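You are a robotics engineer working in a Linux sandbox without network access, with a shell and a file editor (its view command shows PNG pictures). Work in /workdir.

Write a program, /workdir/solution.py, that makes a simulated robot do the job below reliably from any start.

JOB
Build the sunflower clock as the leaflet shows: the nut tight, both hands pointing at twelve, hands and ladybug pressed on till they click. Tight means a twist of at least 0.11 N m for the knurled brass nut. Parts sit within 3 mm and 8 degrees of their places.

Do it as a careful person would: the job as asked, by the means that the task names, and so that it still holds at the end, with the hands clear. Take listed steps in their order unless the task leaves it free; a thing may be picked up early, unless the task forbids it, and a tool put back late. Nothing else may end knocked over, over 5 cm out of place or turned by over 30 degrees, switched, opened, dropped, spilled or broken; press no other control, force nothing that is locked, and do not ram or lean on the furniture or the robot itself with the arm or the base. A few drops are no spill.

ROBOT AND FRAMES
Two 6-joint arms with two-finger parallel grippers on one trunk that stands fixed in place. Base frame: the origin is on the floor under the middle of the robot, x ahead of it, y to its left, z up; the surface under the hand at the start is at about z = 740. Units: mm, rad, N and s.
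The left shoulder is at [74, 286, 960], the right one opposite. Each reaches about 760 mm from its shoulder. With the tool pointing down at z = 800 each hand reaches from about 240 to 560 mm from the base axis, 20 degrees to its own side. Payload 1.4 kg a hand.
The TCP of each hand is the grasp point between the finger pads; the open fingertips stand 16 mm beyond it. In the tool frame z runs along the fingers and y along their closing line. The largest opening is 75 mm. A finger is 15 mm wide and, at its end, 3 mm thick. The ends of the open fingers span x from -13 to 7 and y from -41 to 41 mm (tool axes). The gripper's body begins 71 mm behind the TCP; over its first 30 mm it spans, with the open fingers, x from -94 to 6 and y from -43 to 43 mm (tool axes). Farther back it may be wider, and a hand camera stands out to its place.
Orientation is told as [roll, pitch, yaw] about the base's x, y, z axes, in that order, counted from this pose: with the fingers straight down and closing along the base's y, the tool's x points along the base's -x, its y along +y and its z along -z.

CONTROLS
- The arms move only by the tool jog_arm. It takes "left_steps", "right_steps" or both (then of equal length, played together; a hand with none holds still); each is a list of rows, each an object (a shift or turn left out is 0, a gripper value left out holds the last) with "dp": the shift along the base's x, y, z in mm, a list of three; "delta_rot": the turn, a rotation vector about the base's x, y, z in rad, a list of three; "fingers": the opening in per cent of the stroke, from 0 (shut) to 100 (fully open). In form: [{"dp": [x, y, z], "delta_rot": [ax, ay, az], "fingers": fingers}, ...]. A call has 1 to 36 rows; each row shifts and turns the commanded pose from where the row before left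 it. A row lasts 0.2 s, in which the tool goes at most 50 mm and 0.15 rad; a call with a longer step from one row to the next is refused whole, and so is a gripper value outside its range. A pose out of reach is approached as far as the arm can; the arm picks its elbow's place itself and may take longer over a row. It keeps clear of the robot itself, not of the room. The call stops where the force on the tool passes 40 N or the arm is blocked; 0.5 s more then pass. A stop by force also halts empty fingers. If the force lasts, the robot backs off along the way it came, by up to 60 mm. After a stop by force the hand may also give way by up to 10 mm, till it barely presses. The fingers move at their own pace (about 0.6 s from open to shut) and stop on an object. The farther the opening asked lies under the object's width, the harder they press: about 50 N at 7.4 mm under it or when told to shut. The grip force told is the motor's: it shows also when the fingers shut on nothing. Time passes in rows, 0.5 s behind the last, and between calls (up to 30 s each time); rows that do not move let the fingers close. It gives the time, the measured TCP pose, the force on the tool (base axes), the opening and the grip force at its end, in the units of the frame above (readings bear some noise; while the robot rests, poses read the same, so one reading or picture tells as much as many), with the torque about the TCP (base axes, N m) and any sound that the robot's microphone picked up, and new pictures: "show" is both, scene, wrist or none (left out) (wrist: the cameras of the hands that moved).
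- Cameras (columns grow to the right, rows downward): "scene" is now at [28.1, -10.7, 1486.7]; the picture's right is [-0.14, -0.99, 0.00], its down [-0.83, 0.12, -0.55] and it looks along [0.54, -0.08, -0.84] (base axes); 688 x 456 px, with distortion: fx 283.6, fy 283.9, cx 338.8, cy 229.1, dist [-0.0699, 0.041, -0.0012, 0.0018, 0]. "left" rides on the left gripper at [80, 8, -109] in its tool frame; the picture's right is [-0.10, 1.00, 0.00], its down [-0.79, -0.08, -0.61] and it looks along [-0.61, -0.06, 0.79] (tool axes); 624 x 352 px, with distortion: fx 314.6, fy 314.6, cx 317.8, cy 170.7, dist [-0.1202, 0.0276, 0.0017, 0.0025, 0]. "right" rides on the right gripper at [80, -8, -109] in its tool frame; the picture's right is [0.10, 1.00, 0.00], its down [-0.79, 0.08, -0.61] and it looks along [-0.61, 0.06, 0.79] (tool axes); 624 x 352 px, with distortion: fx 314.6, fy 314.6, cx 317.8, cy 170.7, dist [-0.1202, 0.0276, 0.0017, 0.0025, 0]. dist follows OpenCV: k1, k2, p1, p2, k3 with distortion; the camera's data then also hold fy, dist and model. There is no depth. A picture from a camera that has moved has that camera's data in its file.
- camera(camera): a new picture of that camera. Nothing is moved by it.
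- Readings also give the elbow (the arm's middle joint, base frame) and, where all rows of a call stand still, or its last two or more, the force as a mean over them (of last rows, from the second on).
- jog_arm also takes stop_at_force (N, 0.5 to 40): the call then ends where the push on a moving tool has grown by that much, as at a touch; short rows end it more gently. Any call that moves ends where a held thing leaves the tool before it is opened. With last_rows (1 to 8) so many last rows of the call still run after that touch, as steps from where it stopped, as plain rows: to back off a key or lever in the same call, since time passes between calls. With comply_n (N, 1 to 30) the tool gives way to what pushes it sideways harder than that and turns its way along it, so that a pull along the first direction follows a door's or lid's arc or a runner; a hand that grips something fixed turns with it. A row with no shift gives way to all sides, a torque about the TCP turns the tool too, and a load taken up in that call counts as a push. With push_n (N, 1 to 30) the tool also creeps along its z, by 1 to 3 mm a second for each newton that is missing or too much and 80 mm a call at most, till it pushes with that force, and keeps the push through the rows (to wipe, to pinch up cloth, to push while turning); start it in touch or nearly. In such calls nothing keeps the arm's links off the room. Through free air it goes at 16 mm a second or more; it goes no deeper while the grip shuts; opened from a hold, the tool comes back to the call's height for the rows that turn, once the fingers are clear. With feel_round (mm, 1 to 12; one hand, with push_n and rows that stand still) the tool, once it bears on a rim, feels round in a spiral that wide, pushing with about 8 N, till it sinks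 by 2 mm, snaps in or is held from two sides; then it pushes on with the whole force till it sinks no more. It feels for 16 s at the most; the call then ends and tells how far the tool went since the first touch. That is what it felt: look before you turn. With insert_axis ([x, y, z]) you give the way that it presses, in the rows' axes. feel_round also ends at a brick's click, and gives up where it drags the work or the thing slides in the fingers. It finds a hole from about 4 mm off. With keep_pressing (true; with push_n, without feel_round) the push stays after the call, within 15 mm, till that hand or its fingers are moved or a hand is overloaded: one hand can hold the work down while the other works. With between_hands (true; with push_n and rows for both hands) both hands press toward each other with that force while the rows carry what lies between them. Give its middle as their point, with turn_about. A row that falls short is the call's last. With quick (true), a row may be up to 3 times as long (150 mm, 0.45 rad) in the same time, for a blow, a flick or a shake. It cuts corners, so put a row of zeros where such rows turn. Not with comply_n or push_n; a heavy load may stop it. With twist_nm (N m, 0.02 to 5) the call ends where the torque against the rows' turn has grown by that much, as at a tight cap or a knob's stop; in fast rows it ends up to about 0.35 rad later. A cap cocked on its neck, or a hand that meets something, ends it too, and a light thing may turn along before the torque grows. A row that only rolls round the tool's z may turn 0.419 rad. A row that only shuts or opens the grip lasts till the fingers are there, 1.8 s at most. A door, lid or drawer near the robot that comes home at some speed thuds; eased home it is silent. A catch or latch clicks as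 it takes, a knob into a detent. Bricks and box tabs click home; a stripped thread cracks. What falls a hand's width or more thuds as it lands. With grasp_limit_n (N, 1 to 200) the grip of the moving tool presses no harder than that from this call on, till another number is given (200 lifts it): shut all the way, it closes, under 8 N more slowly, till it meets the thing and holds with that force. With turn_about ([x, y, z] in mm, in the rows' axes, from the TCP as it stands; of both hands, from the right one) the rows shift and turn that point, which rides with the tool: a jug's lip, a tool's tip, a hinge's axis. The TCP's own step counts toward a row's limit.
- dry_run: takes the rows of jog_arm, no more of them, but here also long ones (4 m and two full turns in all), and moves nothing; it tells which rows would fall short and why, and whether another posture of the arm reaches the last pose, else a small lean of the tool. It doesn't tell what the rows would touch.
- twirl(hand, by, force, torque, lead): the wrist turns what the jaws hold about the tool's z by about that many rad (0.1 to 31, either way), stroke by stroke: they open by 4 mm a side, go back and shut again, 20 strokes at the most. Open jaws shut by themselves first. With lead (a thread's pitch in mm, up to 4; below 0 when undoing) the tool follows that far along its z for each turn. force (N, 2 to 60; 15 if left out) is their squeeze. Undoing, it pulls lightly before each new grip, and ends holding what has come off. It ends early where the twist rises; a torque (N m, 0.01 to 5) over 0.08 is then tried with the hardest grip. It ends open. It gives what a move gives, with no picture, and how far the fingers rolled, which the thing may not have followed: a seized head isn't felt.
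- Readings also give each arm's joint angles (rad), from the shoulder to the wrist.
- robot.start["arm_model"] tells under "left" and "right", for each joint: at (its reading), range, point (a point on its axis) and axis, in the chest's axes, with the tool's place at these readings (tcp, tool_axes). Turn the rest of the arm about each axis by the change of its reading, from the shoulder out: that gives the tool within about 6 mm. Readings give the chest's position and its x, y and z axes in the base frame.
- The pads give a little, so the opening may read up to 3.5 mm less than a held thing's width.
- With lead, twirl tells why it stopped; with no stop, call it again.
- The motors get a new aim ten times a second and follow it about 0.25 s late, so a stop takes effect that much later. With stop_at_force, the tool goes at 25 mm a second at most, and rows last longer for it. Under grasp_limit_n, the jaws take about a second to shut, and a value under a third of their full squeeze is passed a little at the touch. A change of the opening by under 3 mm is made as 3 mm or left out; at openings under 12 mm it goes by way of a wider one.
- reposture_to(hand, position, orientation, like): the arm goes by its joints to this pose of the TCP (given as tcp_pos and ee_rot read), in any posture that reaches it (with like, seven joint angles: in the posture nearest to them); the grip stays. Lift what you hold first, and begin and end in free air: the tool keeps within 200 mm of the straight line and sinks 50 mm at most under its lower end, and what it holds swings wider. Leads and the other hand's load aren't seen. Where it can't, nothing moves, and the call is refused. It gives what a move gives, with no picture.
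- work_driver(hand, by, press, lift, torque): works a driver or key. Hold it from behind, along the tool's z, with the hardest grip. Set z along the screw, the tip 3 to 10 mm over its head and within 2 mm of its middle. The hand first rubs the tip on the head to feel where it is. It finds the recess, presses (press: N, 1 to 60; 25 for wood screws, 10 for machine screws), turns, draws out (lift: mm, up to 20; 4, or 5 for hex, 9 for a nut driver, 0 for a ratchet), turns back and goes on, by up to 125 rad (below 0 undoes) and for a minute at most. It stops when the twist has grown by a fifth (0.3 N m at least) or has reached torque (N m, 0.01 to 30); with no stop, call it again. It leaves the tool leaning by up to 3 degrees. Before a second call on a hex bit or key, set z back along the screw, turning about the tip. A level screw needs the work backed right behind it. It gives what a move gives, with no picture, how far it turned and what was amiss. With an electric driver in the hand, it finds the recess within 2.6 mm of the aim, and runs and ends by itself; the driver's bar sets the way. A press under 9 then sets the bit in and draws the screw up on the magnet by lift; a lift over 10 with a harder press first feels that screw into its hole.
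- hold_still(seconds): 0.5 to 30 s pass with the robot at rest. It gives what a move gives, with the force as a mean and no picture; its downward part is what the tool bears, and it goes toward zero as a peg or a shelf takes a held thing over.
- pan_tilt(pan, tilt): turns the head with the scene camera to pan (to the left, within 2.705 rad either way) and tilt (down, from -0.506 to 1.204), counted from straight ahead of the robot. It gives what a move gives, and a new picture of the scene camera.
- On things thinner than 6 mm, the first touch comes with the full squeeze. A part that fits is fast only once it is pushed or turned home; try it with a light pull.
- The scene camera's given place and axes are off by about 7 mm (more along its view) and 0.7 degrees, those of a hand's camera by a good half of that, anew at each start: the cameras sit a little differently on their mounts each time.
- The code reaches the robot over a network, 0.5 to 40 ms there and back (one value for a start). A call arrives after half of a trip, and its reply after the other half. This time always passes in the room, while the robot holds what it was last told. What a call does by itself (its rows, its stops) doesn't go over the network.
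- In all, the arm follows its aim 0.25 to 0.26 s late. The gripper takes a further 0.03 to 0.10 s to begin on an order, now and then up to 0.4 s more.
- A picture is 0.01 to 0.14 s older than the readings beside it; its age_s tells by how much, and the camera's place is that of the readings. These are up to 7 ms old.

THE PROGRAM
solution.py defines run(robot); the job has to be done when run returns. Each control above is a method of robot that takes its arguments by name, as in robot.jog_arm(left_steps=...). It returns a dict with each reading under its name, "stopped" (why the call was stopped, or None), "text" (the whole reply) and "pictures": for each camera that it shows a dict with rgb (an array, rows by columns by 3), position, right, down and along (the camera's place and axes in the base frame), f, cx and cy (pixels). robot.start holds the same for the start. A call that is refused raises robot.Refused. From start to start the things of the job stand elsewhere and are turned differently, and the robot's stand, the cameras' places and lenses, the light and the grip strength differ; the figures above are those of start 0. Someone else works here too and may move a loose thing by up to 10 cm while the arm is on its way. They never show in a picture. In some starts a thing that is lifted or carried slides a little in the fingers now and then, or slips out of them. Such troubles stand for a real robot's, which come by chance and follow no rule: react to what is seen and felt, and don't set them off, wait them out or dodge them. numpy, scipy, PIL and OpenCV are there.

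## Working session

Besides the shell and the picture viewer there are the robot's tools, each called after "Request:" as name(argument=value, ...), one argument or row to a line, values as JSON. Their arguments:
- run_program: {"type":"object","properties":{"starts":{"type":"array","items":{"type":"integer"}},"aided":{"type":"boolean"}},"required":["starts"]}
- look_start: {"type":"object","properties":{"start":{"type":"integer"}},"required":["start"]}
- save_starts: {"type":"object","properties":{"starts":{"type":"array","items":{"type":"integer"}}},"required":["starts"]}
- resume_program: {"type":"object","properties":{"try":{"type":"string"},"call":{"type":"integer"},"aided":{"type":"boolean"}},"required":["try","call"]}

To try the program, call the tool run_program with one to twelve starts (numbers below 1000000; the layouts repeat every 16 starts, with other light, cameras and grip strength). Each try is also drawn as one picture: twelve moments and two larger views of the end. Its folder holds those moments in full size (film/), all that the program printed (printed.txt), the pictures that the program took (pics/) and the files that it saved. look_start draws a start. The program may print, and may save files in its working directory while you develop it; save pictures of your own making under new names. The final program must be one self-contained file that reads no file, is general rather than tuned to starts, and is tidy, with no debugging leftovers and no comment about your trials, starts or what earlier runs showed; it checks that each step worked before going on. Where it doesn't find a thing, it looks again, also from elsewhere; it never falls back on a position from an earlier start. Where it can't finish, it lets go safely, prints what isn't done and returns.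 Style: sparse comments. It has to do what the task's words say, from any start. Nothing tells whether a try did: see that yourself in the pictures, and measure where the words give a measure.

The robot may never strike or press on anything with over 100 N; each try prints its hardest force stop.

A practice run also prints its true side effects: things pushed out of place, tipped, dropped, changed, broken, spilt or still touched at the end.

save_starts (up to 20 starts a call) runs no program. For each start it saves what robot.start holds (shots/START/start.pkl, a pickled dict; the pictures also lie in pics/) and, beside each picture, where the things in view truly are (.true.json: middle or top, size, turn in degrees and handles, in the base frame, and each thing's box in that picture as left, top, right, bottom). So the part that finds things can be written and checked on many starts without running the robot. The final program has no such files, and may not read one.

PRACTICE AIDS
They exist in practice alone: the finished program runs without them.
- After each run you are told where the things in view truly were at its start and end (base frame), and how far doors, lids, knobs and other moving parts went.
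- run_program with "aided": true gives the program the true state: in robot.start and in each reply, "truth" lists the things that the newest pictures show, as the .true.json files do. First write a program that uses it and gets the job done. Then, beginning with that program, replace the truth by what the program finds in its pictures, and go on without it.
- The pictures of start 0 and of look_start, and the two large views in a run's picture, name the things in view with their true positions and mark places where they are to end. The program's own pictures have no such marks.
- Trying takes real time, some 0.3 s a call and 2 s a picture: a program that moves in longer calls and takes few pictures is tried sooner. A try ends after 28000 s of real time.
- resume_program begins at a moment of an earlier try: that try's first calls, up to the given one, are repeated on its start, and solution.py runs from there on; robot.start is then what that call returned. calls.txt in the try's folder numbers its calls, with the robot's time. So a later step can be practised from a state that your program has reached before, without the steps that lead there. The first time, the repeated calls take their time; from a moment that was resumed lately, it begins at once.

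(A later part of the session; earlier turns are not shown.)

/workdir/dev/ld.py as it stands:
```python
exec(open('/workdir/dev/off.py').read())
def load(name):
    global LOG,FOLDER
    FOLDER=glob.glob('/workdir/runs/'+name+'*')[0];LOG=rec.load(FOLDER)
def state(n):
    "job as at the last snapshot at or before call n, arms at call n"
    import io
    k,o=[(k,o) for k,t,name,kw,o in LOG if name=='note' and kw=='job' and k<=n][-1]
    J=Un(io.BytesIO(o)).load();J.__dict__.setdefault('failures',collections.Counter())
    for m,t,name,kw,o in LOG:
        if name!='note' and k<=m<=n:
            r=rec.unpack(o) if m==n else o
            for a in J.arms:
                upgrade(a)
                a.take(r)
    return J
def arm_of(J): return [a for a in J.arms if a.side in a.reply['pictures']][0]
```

```bash
cd /workdir && cat src/20_vision.py src/35_find.py
```

```text
# ---------------------------------------------------------------- pictures

def ramp(x, a, b):
    return np.clip((x - a) / (b - a), 0, 1)


def band(x, a, b, c, d):
    return ramp(x, a, b) * ramp(x, d, c)


# Membership in a colour class by hue, saturation and value (the table's value is 1).
COLOURS = {
    "green": lambda h, s, v: band(h, 72, 88, 150, 170) * ramp(s, 0.2, 0.45) * ramp(v, 0.05, 0.12),
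    "leaf": lambda h, s, v: band(h, 66, 78, 112, 125) * ramp(s, 0.3, 0.6) * ramp(v, 0.15, 0.3),
    "yellow": lambda h, s, v: band(h, 30, 38, 62, 75) * ramp(s, 0.35, 0.65) * ramp(v, 0.3, 0.5),
    "orange": lambda h, s, v: band(h, 4, 11, 30, 42) * ramp(s, 0.35, 0.65) * ramp(v, 0.3, 0.5),
    "red": lambda h, s, v: band(h, -30, -15, 10, 22) * ramp(s, 0.35, 0.6) * ramp(v, 0.25, 0.45),
    "wood": lambda h, s, v: band(h, 10, 22, 55, 80) * ramp(s, 0.1, 0.22) * ramp(v, 0.3, 0.55),
    "brass": lambda h, s, v: band(h, 15, 25, 58, 70) * ramp(s, 0.6, 0.8) * ramp(v, 0.2, 0.35),
    "pin": lambda h, s, v: band(h, 10, 20, 60, 76) * ramp(s, 0.4, 0.65),
    "brown": lambda h, s, v: band(h, -25, -8, 35, 50) * ramp(s, 0.18, 0.42) * ramp(v, 1.35, 1.0),
    "white": lambda h, s, v: ramp(s, 0.38, 0.18) * ramp(v, 0.6, 1.0),
    "black": lambda h, s, v: ramp(v, 0.75, 0.4),
    "dark": lambda h, s, v: ramp(np.log(v + 0.03), -0.2, -1.75),
    "bright": lambda h, s, v: ramp(s, 0.3, 0.18) * ramp(v, 1.2, 1.4),
    "table": lambda h, s, v: ramp(s, 0.3, 0.18) * ramp(v, 0.4, 0.6),
}
# A channel that is clipped was brighter still; the bright things here are warm in colour.
CLIPPED = np.array([0.2, 0.1, 0.0], np.float32)


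class View:
    """A picture with its lens and the camera's pose T in the room."""

    def __init__(self, pic, T=None):
        self.K = np.array([[pic["f"], 0, pic["cx"]], [0, pic["fy"], pic["cy"]], [0, 0, 1]])
        self.dist = np.array(pic["dist"], float)
        given = pose(pic["position"], np.array([pic["right"], pic["down"], pic["along"]]).T)
        self.T = given if T is None else T
        self.raw = pic["rgb"]
        self.size = np.array(self.raw.shape[1::-1])
        rgb = self.raw.astype(np.float32)
        few = rgb[::3, ::3].reshape(-1, 3)
        top = few.max(1)
        grey = (top - few.min(1) < 0.24 * top) & (top > 70) & (top < 225)
        table = np.median(few[grey], axis=0) if grey.sum() > 300 else np.array([135.0, 132.0, 128.0])
        rgb *= 1 + ramp(rgb, 245, 255) * CLIPPED
        self.rgb = cv2.GaussianBlur(rgb / table.astype(np.float32), (0, 0), 0.6)
        h, self.s, self.v = cv2.split(cv2.cvtColor(self.rgb, cv2.COLOR_RGB2HSV))
        self.h = np.where(h > 270, h - 360, h)
        self.maps, self.hand = {}, []

    def colour(self, name):
        if name not in self.maps:
            self.maps[name] = COLOURS[name](self.h, self.s, self.v).astype(np.float32)
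        return self.maps[name]

    def pixels(self, X):
        """Pixels of points given in the camera's frame."""
        k1, k2, p1, p2, k3 = self.dist
        z = np.maximum(X[..., 2], 1.0)
        x, y = np.clip(X[..., 0] / z, -3, 3), np.clip(X[..., 1] / z, -3, 3)
        r = x * x + y * y
        g = 1 + r * (k1 + r * (k2 + r * k3))
        u = x * g + 2 * p1 * x * y + p2 * (r + 2 * x * x)
        w = y * g + 2 * p2 * x * y + p1 * (r + 2 * y * y)
        return np.stack([u * self.K[0, 0] + self.K[0, 2], w * self.K[1, 1] + self.K[1, 2]], -1)

    def project(self, P):
        return self.pixels(apply(inv(self.T), P))

    def rays(self, uv):
        """Directions in the camera's frame, with a depth of 1."""
        uv = np.asarray(uv, float).reshape(-1, 1, 2)
        xy = cv2.undistortPointsIter(uv, self.K, self.dist, None, None, (1, 12, 0)).reshape(-1, 2)
        return np.c_[xy, np.ones(len(xy))]

    def masked(self):
        """Where the camera's own gripper fills the picture."""
        mask = np.zeros(self.v.shape, np.uint8)
        for shape, T in self.hand:
            X = apply(T, shape.points)
            for k in range(len(shape.colours)):
                mine = X[(shape.solid == k) & (np.hypot(X[:, 0], X[:, 1]) < 1.7 * X[:, 2])]
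                if len(mine):
                    cv2.fillConvexPoly(mask, cv2.convexHull(self.pixels(mine).round().astype(np.int32)), 1)
        return cv2.dilate(mask, np.ones((7, 7), np.uint8))

    def within(self, uv, margin=0):
        return ((uv >= margin) & (uv <= self.size - 1 - margin)).all(-1)


def sample(image, uv):
    uv = uv.astype(np.float32)
    return cv2.remap(image, uv[..., 0], uv[..., 1], cv2.INTER_LINEAR, borderMode=cv2.BORDER_REPLICATE)


class Shape:
    """Solids as (colour, rings from bottom to top), and holes as (colour, outline, colour inside)."""

    def __init__(self, solids, holes=(), step=2.0):
        self.colours = [c for c, _ in solids]
        self.corners = np.vstack([r for _, rings in solids for r in rings])
        self.blocks = [np.vstack(rings) for _, rings in solids]
        self.rims = [rim for _, rim, _ in holes]
        self.radius, self.top = np.linalg.norm(self.corners[:, :2], axis=1).max(), self.corners[:, 2].max()
        self.middle = (self.blocks[0].max(0) + self.blocks[0].min(0)) / 2
        self.bound = np.linalg.norm(self.corners - self.middle, axis=1).max()
        self.planes, self.balls, edges = [], [], []
        for k, (_, rings) in enumerate(solids):
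            pts = np.vstack(rings)
            eq = ConvexHull(pts).equations
            self.planes.append(eq[np.unique(eq.round(3), axis=0, return_index=True)[1]])
            mid = (pts.max(0) + pts.min(0)) / 2
            self.balls.append((mid, np.linalg.norm(pts - mid, axis=1).max()))
            nxt = [np.roll(r, -1, 0) for r in rings]
            sides = [unit(np.cross(b1 - a0, b0 - a1) * -1) for a0, a1, b0, b1 in zip(rings, nxt, rings[1:], nxt[1:])]
            sides = [s * np.sign((s * (r - r.mean(0))).sum()) for s, r in zip(sides, rings)]
            caps = [np.tile(unit(np.cross(r, n).sum(0)) * sign, (len(r), 1))
                    for r, n, sign in ((rings[0], nxt[0], -1), (rings[-1], nxt[-1], 1))]
            faces = [caps[0]] + sides + [caps[1]]
            for i, r in enumerate(rings):
                edges += [(*e, k, -1) for e in zip(r, nxt[i], faces[i], faces[i + 1])]
            for i, s in enumerate(sides):
                edges += [(*e, k, -1) for e in zip(rings[i], rings[i + 1], np.roll(s, 1, 0), s)]
        self.walls, self.starts = np.vstack(self.planes), np.cumsum([0] + [len(p) for p in self.planes[:-1]])
        self.holes = [(c, inner) for c, _, inner in holes]
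        for j, (_, rim, _) in enumerate(holes):
            nxt = np.roll(rim, -1, 0)
            up = unit(np.cross(rim, nxt).sum(0))
            edges += [(a, b, up, np.cross(up, unit(b - a)), -1, j) for a, b in zip(rim, nxt)]
        a, b, n1, n2, solid, hole = (np.array(x) for x in zip(*edges))
        self.a, self.b = a, b  #D
        count = np.maximum(1, np.round(np.linalg.norm(b - a, axis=1) / step)).astype(int)
        self.edge = np.repeat(np.arange(len(a)), count)
        self.t = np.concatenate([(np.arange(n) + 0.5) / n for n in count])[:, None]
        e = self.edge
        self.points = a[e] + (b - a)[e] * self.t
        self.along = unit(b - a)[e]
        self.weight = np.minimum(1.0, np.linalg.norm(b - a, axis=1) / step)[e]
        self.n1, self.n2, self.solid, self.hole = n1[e], n2[e], solid[e], hole[e]


def cast(rays, things, skip=None):
    """Depth and colour of what rays from the camera meet first; things are (shape, pose in the camera)."""
    depth = np.full(len(rays), np.inf)
    colour = np.full(len(rays), "", dtype="U8")
    length = (rays * rays).sum(1)
    for i, (shape, T) in enumerate(things):
        m = apply(T, shape.middle)
        if (m @ m - (rays @ m) ** 2 / length).min() > shape.bound ** 2:
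            continue
        o, d = inv(T)[:3, 3], rays @ T[:3, :3]
        for k, (eq, (mid, radius)) in enumerate(zip(shape.planes, shape.balls)):
            m = mid - o
            near = m @ m - (d @ m) ** 2 / length < radius ** 2
            if i == 0 and skip is not None:
                near &= skip != k
            idx = np.flatnonzero(near)
            if not len(idx):
                continue
            slope = d[idx] @ eq[:, :3].T
            t = -(eq[:, :3] @ o + eq[:, 3]) / np.where(np.abs(slope) < 1e-9, 1e-9, slope)
            enter = np.where(slope < -1e-9, t, -np.inf).max(1)
            leave = np.where(slope >= -1e-9, t, np.inf).min(1)
            hit = (enter < leave) & (enter > 0) & (enter < depth[idx])
            depth[idx[hit]] = enter[hit]
            colour[idx[hit]] = shape.colours[k]
    return depth, colour


def outline(view, shape, T, others, margin=2.5):
    """Visible outline samples of a shape at T (camera frame): indices, outward normals, colours within and without."""
    sight = inv(T)[:3, 3] - shape.points
    f1, f2 = (shape.n1 * sight).sum(1), (shape.n2 * sight).sum(1)
    idx = np.flatnonzero(np.where(shape.hole < 0, f1 * f2 < 0, f1 > 0.25 * np.linalg.norm(sight, axis=1)))
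    X = apply(T, shape.points[idx])
    uv = view.pixels(X)
    keep = view.within(uv, 4) & (X[:, 2] > 20)
    idx, X, uv = idx[keep], X[keep], uv[keep]
    if not len(idx):
        return idx, uv, np.array([], "U8"), np.array([], "U8"), np.zeros(0)
    tangent = view.pixels(X + 0.5 * shape.along[idx] @ T[:3, :3].T) - uv
    span = np.linalg.norm(tangent, axis=1)
    normal = unit(np.c_[tangent[:, 1], -tangent[:, 0]])
    hole = shape.hole[idx]
    out = np.where(hole[:, None] < 0, shape.n1[idx] + shape.n2[idx], shape.n2[idx])
    normal *= np.sign(((view.pixels(X + 0.5 * out @ T[:3, :3].T) - uv) * normal).sum(1))[:, None]
    inner = np.array([shape.colours[s] if h < 0 else shape.holes[h][0] for s, h in zip(shape.solid[idx], hole)], "U8")
    things = [(shape, T)] + list(others)
    skip = shape.solid[idx]
    depth, colour = cast(view.rays(np.r_[uv - margin * normal, uv + margin * normal]), things, np.r_[skip, skip])
    (d_in, d_out), (c_in, outer) = np.split(depth, 2), np.split(colour, 2)
    slack = X[:, 2] - 2.5 * margin * X[:, 2] / view.K[0, 0]
    outer = np.where(hole < 0, outer, np.array([shape.holes[h][1] if h >= 0 else "" for h in hole], "U8"))
    keep = ((d_in > slack) | ((c_in == inner) & (hole < 0))) & (d_out > slack) & (outer != inner)
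    weight = shape.weight[idx] * np.minimum(1.0, span * 2 * X[:, 2] / view.K[0, 0]) ** 2
    return idx[keep], normal[keep], inner[keep], outer[keep], weight[keep]


def edges_near(view, uv, normal, inner, outer, reach):
    """Offset along each normal to the nearest edge with the right colour within, and its strength."""
    s = np.arange(-reach - 3, reach + 3.01, 0.5)
    grid = uv[:, None] + s[None, :, None] * normal[:, None]
    member = np.zeros(grid.shape[:2], np.float32)
    for name in set(inner):
        rows = inner == name
        member[rows] = sample(view.colour({"black": "dark"}.get(name, name)), grid[rows])
    rgb = sample(view.rgb, grid)
    dark = outer == "hole"
    member[dark] = rgb[dark].max(2) / np.maximum(rgb[dark].max((1, 2)), 0.2)[:, None]
    drop = (member[:, 2:-10] + member[:, 4:-8] - member[:, 8:-4] - member[:, 10:-2]) / 2
    k = (drop * np.exp(-0.25 * (s[6:-6] / reach) ** 2)).argmax(1)
    n = np.arange(len(uv))
    strength, k = drop[n, k], k + 6
    within, without = rgb[n, k - 5], rgb[n, k + 5]
    # Judged across the part's own colour, its shading doesn't shift the edge.
    own = unit(within)
    vivid = ~dark & ~np.isin(inner, ("black", "brown", "white")) & ~np.isin(outer, ("black", "brown"))
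    axis = without - within
    axis -= own * (own * axis).sum(1, keepdims=True) * np.where(vivid & (inner != "wood"), 0.85, 0.0)[:, None]
    line = (rgb * unit(axis)[:, None]).sum(2)
    slope = np.pad(line[:, 2:] - line[:, :-2], ((0, 0), (1, 1)))
    window = k[:, None] + np.arange(-4, 5)
    j = window[n, slope[n[:, None], window].argmax(1)]
    a, b, c = slope[n, j - 1], slope[n, j], slope[n, j + 1]
    offset = s[j] + 0.5 * np.clip(0.5 * (a - c) / np.minimum(a - 2 * b + c, -1e-6), -1, 1)
    return offset, ramp(strength, 0.15, 0.5) * ramp(b, 0.01, 0.04)


class Fit:
    """A pose, how many outline samples should show at it, and how many of them do."""

    def __init__(self, T, total=0.0, count=0.0):
        self.T, self.total, self.count, self.share = T, total, count, count / max(total, 1e-9)

    def good(self, share=0.6, count=20):
        return self.share >= share and self.count >= count


def fit(view, parts, T, sigma, others=(), reaches=(8, 5, 3, 2, 2)):
    """Refines the pose T (camera frame) of a group of (shape, pose in the group) on its outlines.

    sigma is the doubt about the prior pose, in the group's own axes. Others may hide parts of it."""
    prior = T
    firm = 1 / np.asarray(sigma, float) ** 2
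    P = drawn = None
    for reach in reaches:
        if P is None or np.abs(view.pixels(apply(T, P)) - drawn).mean() > 1.0:
            found = []
            for i, (shape, at) in enumerate(parts):
                rest = [(s, T @ a) for j, (s, a) in enumerate(parts) if j != i] + list(others)
                idx, normal, inner, outer, weight = outline(view, shape, T @ at, rest)
                found.append((apply(at, shape.points[idx]), normal, inner, outer, weight))
            P, normal, inner, outer, weight = (np.concatenate(x) for x in zip(*found))
            if len(P) < 6:
                return Fit(T)
            drawn = view.pixels(apply(T, P))
        uv = view.pixels(apply(T, P))
        offset, strength = edges_near(view, uv, normal, inner, outer, reach)
        goal = (uv * normal).sum(1) + offset
        for scale in np.maximum(0.5, reach * np.array([0.6, 0.4, 0.25, 0.2])):
            here = (view.pixels(apply(T, P)) * normal).sum(1)
            J = np.stack([((view.pixels(apply(T @ twist(d), P)) * normal).sum(1) - here) / d.sum()
                          for d in np.diag([1e-2] * 3 + [1e-4] * 3)], 1)
            miss = goal - here
            w = weight * strength / (1 + (miss / scale) ** 2) ** 2 / max(1.0, scale) ** 2
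            H = J.T @ (J * w[:, None])
            T = T @ twist(np.linalg.solve(H + np.diag(firm), J.T @ (w * miss) - firm * untwist(inv(prior) @ T)))
    return Fit(T, weight.sum(), weight[(np.abs(miss) < 1.2) & (strength > 0.3)].sum())


def refine(view, parts, T, sigma, others=(), reaches=(8, 5, 3, 2, 2)):
    """As fit, with all poses in the room and the camera's own gripper in the way."""
    eye = inv(view.T)
    found = fit(view, parts, eye @ T, sigma, view.hand + [(s, eye @ U) for s, U in others], reaches)
    found.T = view.T @ found.T
    return found


def gap(points, things):
    """The least distance of points from things, given as (shape, pose); at most 30."""
    least = 30.0
    for shape, T in things:
        P = (points - T[:3, 3]) @ T[:3, :3]
        P = P[(np.hypot(P[:, 0], P[:, 1]) < shape.radius + least) & (P[:, 2] < shape.top + least)]
        if len(P):
            out = P @ shape.walls[:, :3].T + shape.walls[:, 3]
            least = min(least, np.maximum.reduceat(out, shape.starts, axis=1).min())
    return least


# ---------------------------------------------------------------- finding things

def overhead(view, z, box, mm):
    """The pixels of a grid on the plane z (rows along y), and which of them show it."""
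    x, y = np.meshgrid(np.arange(box[0], box[1], mm), np.arange(box[2], box[3], mm))
    X = apply(inv(view.T), np.stack([x, y, np.full(x.shape, float(z))], -1))
    uv = view.pixels(X)
    known = view.within(uv) & (np.hypot(X[..., 0], X[..., 1]) < 1.7 * X[..., 2])
    if view.hand:
        known &= sample(view.masked, uv) == 0
    return uv, known


def stencil(parts, mm, yaw):
    """Weights for each colour that a group shows from above, and for a band around it; its origin is in the middle."""
    blocks = [(c, apply(T, b)) for s, T in parts for c, b in zip(s.colours, s.blocks)]
    blocks += [("hole", apply(T, rim) + UP * 0.1) for s, T in parts for rim in s.rims]
    skirt = 0.35 * min(parts[0][0].top, 22) + mm
    n = math.ceil((max(np.linalg.norm(b[:, :2], axis=1).max() for _, b in blocks) + skirt + 8) / mm)
    names = sorted({c for c, _ in blocks})
    fine = np.zeros((6 * n + 3,) * 2, np.uint8)
    for c, b in sorted(blocks, key=lambda block: block[1][:, 2].max()):
        points = ((turned(b[:, :2], yaw) / mm + n) * 3 + 1).round().astype(np.int32)
        cv2.fillConvexPoly(fine, cv2.convexHull(points), names.index(c) + 1)
    away = cv2.distanceTransform((fine == 0).astype(np.uint8), cv2.DIST_L2, 3) * mm / 3

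    def coarse(mask):
        return cv2.resize(mask.astype(np.float32), (2 * n + 1,) * 2, interpolation=cv2.INTER_AREA)

    masks = {c: coarse(fine == k + 1) for k, c in enumerate(names) if c != "hole"}
    masks = {c: m for c, m in masks.items() if m.sum() > 0.03 * (fine > 0).sum() / 9}
    area, band_ = sum(m.sum() for m in masks.values()), coarse((away > skirt) & (away < skirt + 7))
    return {c: m / area for c, m in masks.items()}, band_ / band_.sum()


def spot(view, parts, z, box, most=1, bare=True, least=0.55):
    """Rough poses of a group that lies at the height z within box, with bare table around it or not."""
    main = parts[0][0]
    size = max(norm(T[:2, 3]) + s.radius for s, T in parts)
    mm = 4.0 if size > 70 else 2.5 if size > 30 else 1.5
    wide = np.array(box) + np.array([-1, 1, -1, 1]) * (size + 20)
    uv, known = overhead(view, z + 1.2 * main.middle[2], wide, mm)

    @functools.lru_cache(maxsize=None)
    def layer(colour):
        return np.where(known, sample(view.colour({"white": "bright"}.get(colour, colour)), uv), np.float32(0.4))

    rest = np.minimum(layer("table") if bare else 1, 1.1 - layer(main.colours[0]))
    count = 1 if main in (SHAPES["dial"], SHAPES["nut"]) else 72 if size > 150 else 24 if size > 30 else 12
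    best, which = np.zeros_like(rest), np.zeros_like(rest)
    for yaw in np.arange(count) * 2 * math.pi / count:
        inside, outside = stencil(parts, mm, yaw)
        score = sum(cv2.filter2D(layer(c), -1, m) for c, m in inside.items()) * cv2.filter2D(rest, -1, outside)
        which[score > best] = yaw
        best = np.maximum(best, score)
    found = []
    while len(found) < most and best.max() > least:
        row, col = np.unravel_index(best.argmax(), best.shape)
        T = flat(wide[0] + col * mm, wide[2] + row * mm, z, which[row, col])
        cv2.circle(best, (int(col), int(row)), int(0.4 * main.radius / mm), 0, -1)
        apart = all(norm(apply(T, main.middle) - apply(U, main.middle)) > 0.55 * main.radius for U in found)
        if apart and box[0] <= T[0, 3] <= box[1] and box[2] <= T[1, 3] <= box[3]:
            found.append(T)
    return found


def around(T, reach):
    return T[0, 3] - reach, T[0, 3] + reach, T[1, 3] - reach, T[1, 3] + reach


@functools.lru_cache(maxsize=None)
def numerals():
    image = np.zeros((640, 640), np.uint8)
    for hour in range(1, 13):
        (w, h), _ = cv2.getTextSize(str(hour), cv2.FONT_HERSHEY_SIMPLEX, 2.3, 10)
        x, y = 320 + 252 * math.sin(hour * math.pi / 6), 320 - 252 * math.cos(hour * math.pi / 6)
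        cv2.putText(image, str(hour), (round(x - w / 2), round(y + h / 2 - 3)), cv2.FONT_HERSHEY_SIMPLEX, 2.3, 255, 10)
    return cv2.GaussianBlur(image.astype(np.float32), (0, 0), 3)


def dial_heading(view, T):
    """The dial's pose with x toward its twelve, and how far that reading leads the next best."""
    a, r = np.meshgrid(np.arange(360) * math.pi / 180, np.arange(52.0, 75.0))
    P = np.stack([r * np.cos(a), r * np.sin(a), np.full(a.shape, 5.0)], -1)
    uv = view.project(apply(T, P))
    known = view.within(uv) & ((sample(view.masked, uv) == 0) if view.hand else True)
    if known.mean() < 0.3:
        return T, 0.0
    seen = sample(view.rgb[..., 2], uv)
    seen = (seen - seen[known].mean()) * known
    model = sample(numerals(), 319.5 - 4 * P[..., 1::-1])
    model -= model.mean()
    rolled = [np.roll(model, k, 1) * known for k in range(360)]
    match = np.array([(m * seen).sum() / (norm(m) * norm(seen) + 1e-9) for m in rolled])
    k = int(match.argmax())
    match = np.roll(match, -k)
    k += 0.5 * (match[-1] - match[1]) / min(match[-1] - 2 * match[0] + match[1], -1e-9)
    return T @ flat(0, 0, 0, math.radians(k)), match[0] - match[15:-15].max()


def ladybug_heading(view, T, span):
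    """The ladybug's pose, turned by at most span so that its spots and its head lie where the picture shows them."""
    red = view.rgb[..., 0]
    specks = cv2.GaussianBlur(1 - red / (cv2.morphologyEx(red, cv2.MORPH_CLOSE, np.ones((7, 7))) + 0.05), (0, 0), 0.7)
    body = sample(red, view.project(apply(T, ring(circle(4), 16)))[None]).mean()
    shifts = np.array(list(itertools.product(np.arange(-2, 2.1, 0.25), repeat=2)))
    turns, scores = np.arange(-span, span, 0.015), []
    for a in turns:
        U = T @ flat(0, 0, 0, a)
        sight = unit(inv(U)[:3] @ view.T[:, 3])
        facing = ramp(unit(SPOTS - [0, 0, 8]) @ sight, 0.0, 0.5)
        score = sample(specks, view.project(apply(U, SPOTS)) + shifts[:, None]) @ facing / facing.sum()
        head = sample(red, view.project(apply(U, [[11, 0, 7]]))[None]).item()
        head = ramp(sight[0], -0.3, 0) * (0.35 * ramp(head / body, 0.6, 0.3) - 0.15)
        scores.append((score - 0.01 * (shifts ** 2).sum(1)).max() + head)
    return T @ flat(0, 0, 0, turns[np.argmax(scores)])


def find_leaflet(view):
    """The leaflet as a wedge that leans back from its foot, or None."""
    box, mm = (450, 1300, -800, 800), 4.0
    uv, known = overhead(view, TABLE, box, mm)
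    for level in (1.3, 1.2, 1.1, 1.4):
        paper = known & (sample(view.s, uv) < 0.24) & (sample(view.v, uv) > level)
        paper = cv2.morphologyEx(paper.astype(np.uint8), cv2.MORPH_CLOSE, np.ones((5, 5), np.uint8))
        for contour in sorted(cv2.findContours(paper, cv2.RETR_EXTERNAL, cv2.CHAIN_APPROX_NONE)[0], key=len)[:-4:-1]:
            hull = cv2.approxPolyDP(cv2.convexHull(contour), 3, True)[:, 0] * mm + box[::2]
            for a, b in zip(hull, np.roll(hull, -1, 0)):
                mid, along = (a + b) / 2, a - b
                if 395 < norm(along) < 445 and abs(along[0]) < 0.5 * along[1] and 500 < mid[0] < 900 and abs(mid[1]) < 400:
                    return flat(*mid, TABLE, math.atan2(-along[0], along[1]))
    return None


def find_left_edge(view):
    """The y at which the grey table gives way to the wall behind it, or None."""
    box, mm = (320, 860, 340, 780), 4.0
    uv, known = overhead(view, TABLE, box, mm)
    s, v = sample(view.s, uv), sample(view.v, uv)
    known &= (v > 0.55) & (s < 0.6)
    steps = np.where(known[6:] & known[:-6], s[6:] - s[:-6], np.nan)
    rise = np.array([np.nanmedian(row) if np.isfinite(row).sum() > 20 else 0.0 for row in steps])
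    rows = np.flatnonzero(rise > 0.6 * rise.max())
    return box[2] + mm * (rows[0] + 5.5) if rise.max() > 0.08 else None
```

```bash
cd /workdir && cat src/60_plan.py src/10_geom.py src/25_hand.py; cat dev/sum.sh dev/lg.sh
```

```text
# ---------------------------------------------------------------- choosing a way

PITCHES = (0.0, -0.2, -0.35, -0.5, -0.63, -0.75, -0.85, -0.92, -0.98, 0.13, 0.19, 0.25)
DETOUR = 0.6
ELBOW_ROOM = Shape([("", rod(180, 0, 1))], step=100)


@functools.lru_cache(maxsize=None)
def hold(kind, pitch, yaw):
    """The tool's pose in the frame of the part that it takes."""
    x, z, _ = HOLDS[kind][yaw]
    R = stance((0, 0, 0), yaw, pitch)[:3, :3]
    anchor = 4 if pitch < 0 else -3.5 if kind == "ladybug" else -2 * (pitch > 0)
    z += 3 * abs(math.sin(pitch)) + max(0.0, 40 * (-pitch - 0.92)) * (z < 5)
    return pose(np.array([x, 0, z]) - R @ [anchor, 0, TIP], R)


def foremost(scores):
    """The better ways of each arm."""
    ranked = [sorted((w for w in scores if w[0].side == side), key=scores.get, reverse=True) for side in SIDE]
    return [way for ways in ranked for n, way in enumerate(ways[:24]) if n < 4 or scores[way] > scores[ways[0]] - 0.35]


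def beyond(P, points):
    """How far points of the plane lie outside the hull of others."""
    walls = ConvexHull(points[:, :2]).equations
    return (P[..., :2] @ walls[:, :2].T + walls[:, 2]).max(-1)


def apart(P, things):
    return np.min([np.full(P.shape[:-1], 99.0)] + [beyond(P, apply(T, b)) for s, T in things for b in s.blocks], axis=0)


def covered(shape, T, things):
    """Whether a part can't be lifted without one of the things."""
    P = apply(T, shape.points[::3])
    return gap(np.vstack([P + UP * h for h in (14, 22)]), [(s, U) for s, U in things if s in KINDS]) < -0.5


def between(A, B, n):
    """Level poses from A to B, A left out."""
    turn = wrap(heading(B) - heading(A))
    return [flat(*(A + (B - A) * s)[:3, 3], heading(A) + turn * s) for s in np.arange(1, n + 1) / n]


class Planner(Bench):
    """A way is (arm, pitch, yaw): the tool's lean about its closing line, and its heading on the part."""

    def rate(self, kind, T, way, things, lift=50, push=2.0):
        """How well a way serves for the part at the pose T; None if it doesn't."""
        arm, pitch, yaw = way
        U, width = T @ hold(kind, pitch, yaw), HOLDS[kind][yaw][2]
        slack = arm.slack(U, width + 16, push)
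        if slack > 0.012:
            slack = min(slack, arm.slack(raised(U, lift)), arm.slack(stand_off(U), width + 16))
        if slack <= 0.012:
            return None
        points = arm.points(width + 8)
        if apply(U, points[-18:])[:, 2].min() < TABLE + 2.5:
            return None
        room = min(gap(apply(V, points), things) for V in (U, stand_off(U, 20)))
        if room < 0.5:
            return None
        awkward = 0.1 * abs(math.sin(yaw)) * (kind in SNAPS) + 0.1 * (width > 60) + 0.2 * self.failures[kind, way]
        return 6 * min(slack - 0.07, 0) + 0.04 * min(room - 5, 0) - 0.5 * pitch ** 2 - 0.1 * abs(pitch) - awkward

    def ways(self, kind):
        return list(itertools.product(self.arms, PITCHES, HOLDS[kind]))

    def takes(self, thing, T, ways=None):
        things = [(s, U) for s, U in self.obstacles(thing) if norm((U - T)[:2, 3]) < s.radius + 200]
        if covered(thing.shape, T, things):
            return {}
        rated = ((way, self.rate(thing.kind, T, way, things)) for way in ways or self.ways(thing.kind))
        return {way: score for way, score in rated if score is not None}

    def puts(self, kind, seat, clock, things):
        if kind == "nut":
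            spans = {(arm, pitch): np.ptp(self.stroke(arm, pitch, clock)) for arm in self.arms for pitch in PITCHES}
            return {way: 0.15 * min(spans[way[:2]] - 2.5, 0) - 2 * way[1] ** 2 for way in self.ways(kind) if spans[way[:2]] > 0.5}
        lift, push = LEDGES[kind][0] - seat[2, 3] + 25, SNAPS.get(kind, 7)
        rated = ((way, self.rate(kind, clock @ seat, way, things, lift, push)) for way in self.ways(kind))
        hiding = 4.0 if kind == "dial" else 1.5
        return {way: score - hiding * way[1] ** 2 - max(0, way[1]) for way, score in rated if score is not None}

    def stroke(self, arm, pitch, clock):
        """The widest span of headings through which the arm can turn the nut."""
        seat, G = levelled(clock, TABLE) @ SEATS["nut"][0], hold("nut", pitch, 0)
        yaws = arm.bearing(seat[:3, 3]) + np.arange(-2.2, 2.21, 0.1)
        free = [all(arm.slack(flat(*seat[:3, 3], a) @ raised(G, h)) > 0.035 for h in (0, 35)) for a in yaws]
        spans = [[a for a, _ in group] for ok, group in itertools.groupby(zip(yaws, free), lambda pair: pair[1]) if ok]
        widest = max(spans, key=len, default=[0])
        return widest[0], widest[-1]

    def finished(self, clock):
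        return [(s, clock @ T) for s, T in self.built + [(SHAPES[k], T) for k in BRINKS for T in self.open[k]]]

    def places(self, thing, shunned=()):
        """Points of the table that have room for the thing's middle, the nearest to the clock first."""
        x, y = np.meshgrid(np.arange(250, 620, 20.0), np.arange(-560, 500, 20.0))
        P, size = np.c_[x.ravel(), y.ravel()], thing.shape.bound
        taken = self.obstacles(thing) + self.finished(self.clock) + list(shunned)
        room = np.minimum(apart(P, taken) - 8, -beyond(P, self.ground))
        order = np.argsort(np.hypot(*(P - [380, self.clock[1, 3]]).T) - 4 * np.minimum(room, size + 22))
        return [P[k] for k in order if room[k] > size + 4]

    def relay(self, thing, takes, puts, shunned=()):
        """The score of a way and a pose on the table to bring the thing to, from where one of the puts can take it."""
        options, ideal = [], 1.3 * max(takes.values()) + max(puts.values())
        for n, place in enumerate(self.places(thing, shunned)[:150]):
            if len({k for *_, k in options}) > 5 and max(options, key=lambda option: option[0])[0] > ideal - 0.01 * n:
                break
            for yaw in ANY:
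                T = flat(*place, TABLE, yaw) @ pose(-thing.shape.middle * [1, 1, 0])
                there = self.takes(thing, T, foremost(takes))
                onward = self.takes(thing, T, foremost(puts)) if there else None
                if onward:
                    way = max(there, key=lambda w: there[w] + takes[w])
                    score = 0.3 * there[way] + takes[way] + max(onward[w] + puts[w] for w in onward) - 0.002 * n
                    options.append((score, way, T, n))
        return max(options, key=lambda option: option[0], default=(-9, None, None, 0))[:3]

    def plan(self, kind):
        """The next move for this kind: the thing, a seat, a way to take it, and a pose on the table if it goes by one."""
        things, seats = [t for t in self.loose if t.kind == kind], self.open[kind]
        if not things:
            raise Trouble("no %s is to be seen" % kind)
        takes = [self.takes(t, t.T) for t in things]
        puts = [self.puts(kind, s, self.clock, self.obstacles()) for s in seats]
        direct = [[max(((a[w] + b[w], w) for w in a if w in b), key=lambda pair: pair[0], default=(-9, None))
                   for b in puts] for a in takes]
        relayed = np.add.outer(*([max(a.values(), default=-3) for a in rated] for rated in (takes, puts))) - DETOUR
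        worth = np.maximum(relayed, [[score for score, _ in row] for row in direct])

        def urge(pair):
            i, j = pair
            way = direct[i][j][1] if worth[i, j] > relayed[i, j] else max(takes[i], key=takes[i].get, default=None)
            return worth[i, j] + (way is not None and 0.6 * (not way[0].parked))

        i, j = max(zip(*linear_sum_assignment(-worth)), key=urge)
        score, way = direct[i][j]
        if takes[i] and puts[j] and score < relayed[i, j]:
            other, carry, T = self.relay(things[i], takes[i], puts[j])
            if other - DETOUR > score:
                return things[i], seats[j], carry, T
        return things[i], seats[j], way, None

    def strain(self, clock):
        """How far beyond easy reach the open seats would lie."""
        total = 0.0
        for kind, seats in self.open.items():
            arms = self.arms
            if kind in ON_RACK:
                arms = [min(arms, key=lambda arm: norm(self.rack[:3, 3] - arm.chain.base))]
            for seat in seats:
                p = apply(clock @ seat, SHAPES[kind].middle * (kind not in ON_RACK))
                reach = min(norm((p - arm.chain.base)[:2]) for arm in arms)
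                total += (max(0, reach - (440 if kind in ON_RACK else 490), 3 * (275 - p[0])) / 50) ** 2
        return total

    def shut_out(self, thing, by):
        """The ways to take a thing that there would be without these obstacles."""
        rest = [(s, T) for s, T in self.obstacles(thing) if not any(s is other and np.array_equal(T, U) for other, U in by)]
        ways = [] if covered(thing.shape, thing.T, rest) else self.ways(thing.kind)
        return [way for way in ways if self.rate(thing.kind, thing.T, way, rest) is not None]

    def frees(self, thing, ways, things):
        free = any(self.rate(thing.kind, thing.T, way, things) is not None for way in ways)
        return free and not covered(thing.shape, thing.T, things)

    def aside(self, things, shunned):
        """One of these loose things, a way to take it and a pose to bring it to, clear of the shunned; or None."""
        for thing in things:
            if takes := self.takes(thing, thing.T):
                _, way, T = self.relay(thing, takes, takes, shunned)
                if way:
                    return thing, way, T
        return None

    def clearing(self, blocked):
        """The move aside of a loose thing that is in the way to the blocked one; or None."""
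        near = [t for t in self.loose if t is not blocked and not t.racked and norm(t.middle - blocked.middle) < 200]
        hindering = [[t for t in near if not self.frees(blocked, [way], [(t.shape, t.T)])]
                     for way in self.shut_out(blocked, [(t.shape, t.T) for t in near])]
        return self.aside(min(hindering, key=len, default=[]), [(ELBOW_ROOM, pose(blocked.middle))])

    def better_place(self, blocked=None):
        """A way to take the clock by its movement, a pose to slide it to and the loose things in its path; or None.

        There its open seats are nearer, or it is out of the way to the blocked thing."""
        ways = self.shut_out(blocked, self.obstacles()[:len(self.built)]) if blocked else None
        clock, seat = levelled(self.clock, TABLE), SEATS["movement"][0]
        mine = [(s, T) for s, T in self.built if s is not SHAPES["movement"]]
        others = self.obstacles()[len(self.built):]
        light = [t for t in self.loose if t.kind != "dial" and not t.racked and self.takes(t, t.T)]
        fixed = [(s, T) for s, T in others if not any(T is t.T for t in light)]
        now, then = (np.vstack([apply(T, s.points[s.points[:, 2] < 0.1][::3]) for s, T in parts])
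                     for parts in (mine, self.finished(HERE)))
        goals = [flat(*(clock[:3, 3] + [x, y, 0]), heading(clock) + a)
                 for x in range(-140, 61, 20) for y in range(-120, 121, 20) for a in (0, 0.4, -0.4, 0.9, -0.9, 1.5, -1.5)]
        costs = [self.strain(T) + norm((T - clock)[:2, 3]) / 100 + abs(wrap(heading(T) - heading(clock))) for T in goals]
        here = self.puts("movement", seat, clock, [(s, clock @ T) for s, T in mine] + others)
        most, best = self.strain(clock) + 8 if ways else 0.7 * self.strain(clock) - 0.5, None
        for k in np.argsort(costs):
            if costs[k] >= most or beyond(apply(goals[k], now), self.ground).max() > 3:
                continue
            if ways and not self.frees(blocked, ways, [(s, goals[k] @ T) for s, T in self.built]):
                continue
            path = between(clock, goals[k], 6)
            swept = np.vstack([apply(T, now) for T in path] + [apply(goals[k], then)])
            hit = [t for t in light if apart(swept, [(t.shape, t.T)]).min() < 10]
            if costs[k] + 1.5 * len(hit) < most and apart(swept, fixed).min() > min(10, apart(apply(clock, now), fixed).min()):
                for way in sorted(here, key=here.get, reverse=True):
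                    if all(self.rate("movement", T @ seat, way, others) is not None for T in path[1::2]):
                        most, best = costs[k] + 1.5 * len(hit), (way, goals[k], hit)
                        break
        return best
import cmath
import collections
import contextlib
import functools
import itertools
import math

import cv2
import numpy as np
from scipy.optimize import least_squares, linear_sum_assignment
from scipy.spatial import ConvexHull
from scipy.spatial.transform import Rotation

TABLE = 740.0
DOWN = np.diag([-1.0, 1.0, -1.0])
UP = np.array([0.0, 0.0, 1.0])
HERE = np.eye(4)


# ---------------------------------------------------------------- geometry

def rot(v):
    return cv2.Rodrigues(np.asarray(v, float))[0]


def rotvec(R):
    return Rotation.from_matrix(R).as_rotvec()


def pose(p=(0, 0, 0), R=None):
    T = np.eye(4)
    T[:3, 3] = p
    if R is not None:
        T[:3, :3] = R
    return T


def flat(x, y, z, yaw=0.0):
    return pose((x, y, z), rot([0, 0, yaw]))


def raised(T, h):
    return pose(T[:3, 3] + UP * h, T[:3, :3])


def levelled(T, z):
    return flat(T[0, 3], T[1, 3], z, heading(T))


def inv(T):
    return pose(-T[:3, :3].T @ T[:3, 3], T[:3, :3].T)


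def apply(T, P):
    return np.asarray(P, float) @ T[:3, :3].T + T[:3, 3]


def twist(x):
    return pose(x[:3], rot(x[3:]))


def untwist(T):
    return np.r_[T[:3, 3], rotvec(T[:3, :3])]


def heading(T):
    return math.atan2(T[1, 0], T[0, 0])


def lean(T):
    return math.acos(min(1.0, max(-1.0, T[2, 2])))


def wrap(a):
    return (a + math.pi) % (2 * math.pi) - math.pi


def norm(v):
    return float(np.linalg.norm(v))


def unit(v):
    return v / (np.linalg.norm(v, axis=-1, keepdims=True) + 1e-12)


def circle(r, n=24, at=(0, 0)):
    a = np.arange(n) * 2 * math.pi / n
    return np.c_[np.cos(a), np.sin(a)] * r + at


def rect(x0, x1, y0, y1):
    return np.array([[x0, y0], [x1, y0], [x1, y1], [x0, y1]], float)


def turned(outline, a):
    return outline @ rot([0, 0, a])[:2, :2].T


def inset(outline, d):
    e = unit(np.roll(outline, -1, 0) - outline)
    n1 = np.c_[-e[:, 1], e[:, 0]]
    n0 = np.roll(n1, 1, 0)
    return outline + d * (n0 + n1) / (1 + (n0 * n1).sum(1))[:, None]


def ring(outline, z):
    return np.c_[outline, np.full(len(outline), float(z))]


def prism(outline, z0, z1, bevel=0.0):
    if not bevel:
        return [ring(outline, z0), ring(outline, z1)]
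    return [ring(outline, z0), ring(outline, z1 - bevel), ring(inset(outline, bevel), z1)]


# ---------------------------------------------------------------- the gripper

SIDE = {"right": 1, "left": -1}
TIP = 16.0
# Sections of a finger: z, rear x, front x, inner y, outer y.
FINGER_END = [(-30, -46.5, 7, 2.3, 15.5), (-9.5, -26.8, 7, 0.6, 7.1), (TIP, -5.2, 7, 0, 2.75)]
FINGER_ROOTS = ([(-60.9, -66, 7, 1.7, 25.1), (-52.7, -60, 7, 1.7, 25.1)],
                [(-68.6, -66, 5.6, 2.7, 24.5), (-47.7, -56, 5.6, 2.7, 24.4)])


@functools.lru_cache(maxsize=None)
def gripper(side, width):
    def span(x0, x1, y0, y1, sign):
        return rect(x0, x1, *sorted((sign * (width / 2 + y0), sign * (width / 2 + y1))))

    solids = [("black", prism(rect(-94, -0.9, -37.8, 37.8), -100, -68.9))]
    for sign, root, front in zip((SIDE[side], -SIDE[side]), FINGER_ROOTS, (-20, 5.7)):
        rings = [ring(span(*s[1:], sign), s[0]) for s in root + FINGER_END]
        solids += [("black", rings[:4]), ("black", rings[3:]),
                   ("black", prism(span(-94, front, -35, 20, sign), -72, -61.7))]
    return Shape(solids)


@functools.lru_cache(maxsize=None)
def gripper_points(side, width):
    """Points on the gripper and its camera, dense on the fingers' ends."""
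    P = gripper(side, width).points
    box = np.array(list(itertools.product((-21, 0, 8), (-21, 0, 21), (-23, 0))))
    camera = box @ rot([0, -0.657, 0]).T + [80, -8 * SIDE[side], -109]
    return np.vstack([P[P[:, 2] > -25][::2], P[P[:, 2] <= -25][::9], camera])
#!/bin/bash
# one line per move: calls, kind, way, attempts; plus events
for r in "$@"; do echo "== $r $(cat /workdir/runs/$r/printed.txt | tr '\n' ' ')"; awk '
/PLAN/{ if(l!="") printf "%s x%d | ", l, n; n=0; k=$3; if(k=="orange"||k=="yellow") k=substr(k,1,1); else k=substr(k,1,3); l=$1 k; if($0!~/via None/) l=l ">" }
/landed/{n++}
/TROUBLE|SLIDE|ASIDE|HUNT|settled (hour|minute|lady)/{ e=e "\n  " substr($0,1,120) }
/twist/{t=$0}
END{ printf "%s x%d%s\n  %s\n", l, n, e, t }' /workdir/runs/$r/log.txt | sed 's/ x0//g'; done
#!/bin/sh
# lg.sh folder first last [pattern]
awk -v a=${2:-0} -v b=${3:-9999} '{n=substr($1,2)+0} n>=a&&n<=b' /workdir/runs/$1*/log.txt | grep -E "${4:-.}" | cut -c1-${W:-170} | sed 's/  */ /g'
```

```bash
cd /workdir && ls runs | tail -12; grep -n "get down" runs/04[34]*/log.txt; cat /tmp/q.py dev/t67.py
```

```text
042_start86
042_start87
042_start88
042_start89
042_start90
042_start91
043_start105
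043_start107
044_start103
044_start111
044_start97
044_start99
runs/043_start105/log.txt:336:[250] TROUBLE the fingers don't get down to their place
runs/044_start111/log.txt:173:[141] TROUBLE the fingers don't get down to their place
runs/044_start99/log.txt:699:[496] TROUBLE the fingers don't get down to their place
exec(open('/workdir/dev/ld.py').read())
load(sys.argv[1]);side=sys.argv[2]
np.set_printoptions(precision=2)
for n in range(int(sys.argv[3]),int(sys.argv[4])+1):
    J=state(n);a=[a for a in J.arms if a.side==side][0]
    tips=apply(a.T,a.points(a.width))
    print(n,a.T[:3,3].round(1),'low %.1f'%(tips[:,2].min()-TABLE),'gap %.1f'%gap(tips,J.obstacles()),a.q,a.reply[side+'_contact_force'],a.reply[side+'_width'],(a.reply['stopped'] or '')[:50],[k for k in a.reply if 'reach' in k or 'short' in k])
print(a.offset,a.shift,a.chain.low,a.chain.high,J.clock[:3,3],[(t.kind,t.T[:3,3]) for t in J.loose][-2:])
# per call: change of commanded joints vs change of measured joints (mrad)
exec(open('/workdir/dev/ld.py').read())
load(sys.argv[1]);side=sys.argv[2];a,b=int(sys.argv[3]),int(sys.argv[4])
J=state(a);arm=[x for x in J.arms if x.side==side][0];ch=arm.chain
cmd=tool_pose(LOG[0][4],side);prev=None
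for n,t,name,kw,o in LOG:
    if name=='note': continue
    if name=='jog_arm' and side+'_steps' in kw:
        for r in kw[side+'_steps']: cmd=pose(cmd[:3,3]+r.get('dp',0),rot(r.get('delta_rot',[0,0,0]))@cmd[:3,:3])
        if o['stopped']: cmd=tool_pose(o,side)
    if a-1<=n<=b:
        q=ch.ik(pose(arm.shift)@tool_pose(o,side));c=ch.ik(pose(arm.shift)@cmd)
        if prev: print(n,len(kw.get(side+'_steps',[])),'dcmd',(c-prev[1])*1e3,'dq',(q-prev[0])*1e3,'lead',(c-q)*1e3)
        prev=q,c
```

```bash
cd /workdir && export SRC=/workdir/old/src_043; python /tmp/q.py 043_start105 right 245 250 | cut -c1-200; python dev/t67.py 043_start105 right 246 250| cut -c1-220; python /tmp/q.py 044_start111 right 136 141| cut -c1-200;  python dev/t67.py 044_start111 right 137 141| cut -c1-220; W=160 dev/lg.sh 044_start111 130 141;  W=160 dev/lg.sh 043_start105 240 250
```

```text
245 [ 137.1 -520.5  961.9] low 205.9 gap 30.0 [-1.25  0.04  1.86  1.24  1.54  0.03] [-0.1, -1.2, 0.6] 41.4  []
246 [ 137.1 -520.4  961.9] low 205.9 gap 30.0 [-1.25  0.04  1.86  1.24  1.54  0.03] [0.3, -1.1, 0.2] 41.4  []
247 [ 137.1 -520.3  961.8] low 205.8 gap 30.0 [-1.25  0.04  1.86  1.24  1.54  0.03] [1.3, -1.6, -0.1] 41.4  []
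248 [ 137.  -520.2  961.8] low 205.8 gap 30.0 [-1.25  0.04  1.86  1.24  1.54  0.03] [0.5, -0.8, 0.3] 41.4  []
249 [ 137.  -520.2  961.8] low 205.8 gap 30.0 [-1.25  0.04  1.86  1.24  1.54  0.03] [0.5, -0.9, 0.0] 41.4  []
250 [ 137.  -520.2  961.8] low 205.8 gap 30.0 [-1.25  0.04  1.86  1.24  1.54  0.03] [1.8, -0.2, 0.6] 41.4  []
[ 0.   -0.    0.    0.    0.03 -0.02] [1.18 5.12 1.6 ] [-2.58 -1.54  0.03 -1.54  0.03 -2.06] [3.02 2.06 3.05 1.54 3.11 2.06] [ 456.41 -138.12  741.71] [('dial', array([ 673.23, -421.97,  764.  ])), ('
246 0 dcmd [0. 0. 0. 0. 0. 0.] dq [ 0.1 -0.4  0.4 -0.   0.   0.1] lead [-5.9 -6.  -3.7 10.9 -9.   1. ]
247 0 dcmd [0. 0. 0. 0. 0. 0.] dq [ 0.1 -0.3  0.7 -0.4  0.   0.1] lead [-6.  -5.7 -4.4 11.4 -9.   0.9]
248 0 dcmd [0. 0. 0. 0. 0. 0.] dq [-0.3  1.4 -1.1  1.7 -0.1 -0.3] lead [-5.8 -7.  -3.3  9.6 -8.9  1.1]
249 0 dcmd [0. 0. 0. 0. 0. 0.] dq [0. 0. 0. 0. 0. 0.] lead [-5.8 -7.  -3.3  9.6 -8.9  1.1]
250 0 dcmd [0. 0. 0. 0. 0. 0.] dq [0. 0. 0. 0. 0. 0.] lead [-5.8 -7.  -3.3  9.6 -8.9  1.1]
136 [ 147.8 -530.5  960.7] low 204.6 gap 30.0 [-1.25  0.05  1.85  1.2   1.6   0.08] [0.5, -0.6, -0.5] 63.0  []
137 [ 147.7 -530.4  960.7] low 204.6 gap 30.0 [-1.25  0.05  1.85  1.2   1.6   0.08] [1.6, -1.9, 0.0] 63.0  []
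138 [ 147.7 -530.4  960.7] low 204.6 gap 30.0 [-1.25  0.05  1.85  1.2   1.6   0.08] [0.9, -0.8, 0.4] 63.0  []
139 [ 147.7 -530.3  960.7] low 204.6 gap 30.0 [-1.25  0.05  1.85  1.2   1.6   0.08] [0.7, -1.1, 0.7] 63.0  []
140 [ 147.6 -530.3  960.7] low 204.6 gap 30.0 [-1.25  0.05  1.85  1.2   1.6   0.08] [1.1, -0.8, 0.4] 63.0  []
141 [ 147.6 -530.3  960.6] low 204.5 gap 30.0 [-1.25  0.05  1.85  1.2   1.6   0.08] [0.7, -0.8, 0.3] 63.0  []
[ 0.   -0.    0.    0.04 -0.04 -0.07] [10.41 -3.29 -0.59] [-2.58 -1.54  0.03 -1.54  0.03 -2.06] [3.02 2.06 3.05 1.54 3.11 2.06] [ 476.44 -143.75  741.1 ] [('dial', array([ 733.09, -444.97,  764.  ])),
137 0 dcmd [0. 0. 0. 0. 0. 0.] dq [ 0.1 -0.4  0.4 -0.   0.   0.1] lead [-10.5  -4.8   3.7   3.1  -7.6 -13.6]
138 0 dcmd [0. 0. 0. 0. 0. 0.] dq [-0.3 -0.1  0.1 -0.  -0.  -0.3] lead [-10.1  -4.6   3.6   3.1  -7.6 -13.2]
139 0 dcmd [0. 0. 0. 0. 0. 0.] dq [ 0.1 -0.4  0.4 -0.   0.   0.1] lead [-10.2  -4.3   3.2   3.2  -7.6 -13.4]
140 0 dcmd [0. 0. 0. 0. 0. 0.] dq [-0.3 -0.1  0.1 -0.  -0.  -0.3] lead [ -9.9  -4.2   3.1   3.2  -7.6 -13. ]
141 0 dcmd [0. 0. 0. 0. 0. 0.] dq [ 0.   0.   0.4 -0.4  0.   0. ] lead [ -9.9  -4.2   2.7   3.6  -7.6 -13. ]
[134] clock 0.65 313 [-1. -0.4 1. 0.4 0.2 1.3]
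[134] settled orange petal 0.99 0.99 0.98 0.99 82 [-0.3 0.3 0.2 0. 6.5 -1.1]
[134] settled orange petal 0.00 0.00 0.00 0.00 0 [-0. -0. -0. -0. 6.9 0. ]
[134] settled orange petal 0.99 0.97 0.99 0.98 77 [-0.2 -0.3 0.1 -0.1 11.1 -0.2]
[134] PLAN orange petal [682.4 104.3] ('left', -0.85, 0) seat [68. 0.] via [471.6 30.6]
[136] yellow petal 0.43 0.87 75 [ 35.9 8.6 -0.8 0.3 -0.3 -159.6]
[136] orange petal 0.96 0.54 52 [ 2.3 4.9 -0.7 -0.1 0.3 -7.7]
[138] orange petal 0.87 30 [ 5. 0.6 -0.4 0. 0.1 -0.8]
[141] TROUBLE the fingers don't get down to their place
[241] yellow petal 0.67 52 [ 0.2 0.2 -0.4 0.2 0.3 -0.3]
[241] yellow petal 0.69 53 [ 0.8 0.3 -1.3 0.3 -0.3 -0.4]
[241] yellow petal 0.51 32 [ 1.9 -0.2 1. 0.2 0.2 0.6]
[241] yellow petal 0.63 49 [-0.3 0.2 4.6 0.2 11.1 0.1]
[241] bedded [ 0.6 1.9 1.9 0.5 0.4 -0.3]
[243] clock 0.67 250 [-0.9 -0.8 1.7 -0.2 0.2 0.1]
[243] settled yellow petal 0.86 0.87 0.71 0.73 88 [ 0.2 0.7 -0.1 0.5 2.5 0.1]
[243] settled orange petal 0.00 0.00 0.00 0.00 0 [-0. -0. 0. 0. 6.9 -0. ]
[243] settled yellow petal 0.00 0.00 0.00 0.00 0 [-0. 0. 0. -0. 6.9 0. ]
[243] settled yellow petal 0.00 0.00 0.00 0.00 0 [-0. 0. 0. -0. 6.9 -0. ]
[243] settled orange petal 0.91 0.91 0.60 0.72 89 [-0.2 0.1 0.4 0.7 -0.2 -0. ]
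[243] settled orange petal 0.00 0.00 0.00 0.00 0 [ 0. 0. 0. -0. 6.9 -0. ]
[243] settled yellow petal 0.00 0.00 0.00 0.00 0 [ 0. 0. -0. 0. 6.9 -0. ]
[243] settled orange petal 0.82 0.84 0.73 0.63 38 [-0.4 0.2 -0.1 -0.2 5.1 0.7]
[243] settled yellow petal 0.86 0.88 0.87 0.87 82 [-0.5 -0.2 -0.1 0.6 11.9 0.3]
[243] settled yellow petal 0.00 0.00 0.00 0.00 0 [ 0. 0. -0. 0. 6.9 0. ]
[243] settled yellow petal 0.86 0.87 0.71 0.73 88 [ 0.2 0.7 -0.1 0.5 2.5 0.1]
[243] PLAN yellow petal [667.4 105.5] ('left', -0.98, 1.57) seat [-58.9 -34. ] via [379.4 58.4]
[245] yellow petal 0.34 0.17 19 [-5.6 -3.6 0.7 -0. -0.1 16.9]
[245] yellow petal 0.84 0.66 60 [ 1. -1.8 -0.7 -0.1 0. -1.2]
[247] yellow petal 0.75 49 [ 5.3 3.5 1.6 -0. 0.1 1. ]
[250] TROUBLE the fingers don't get down to their place
```

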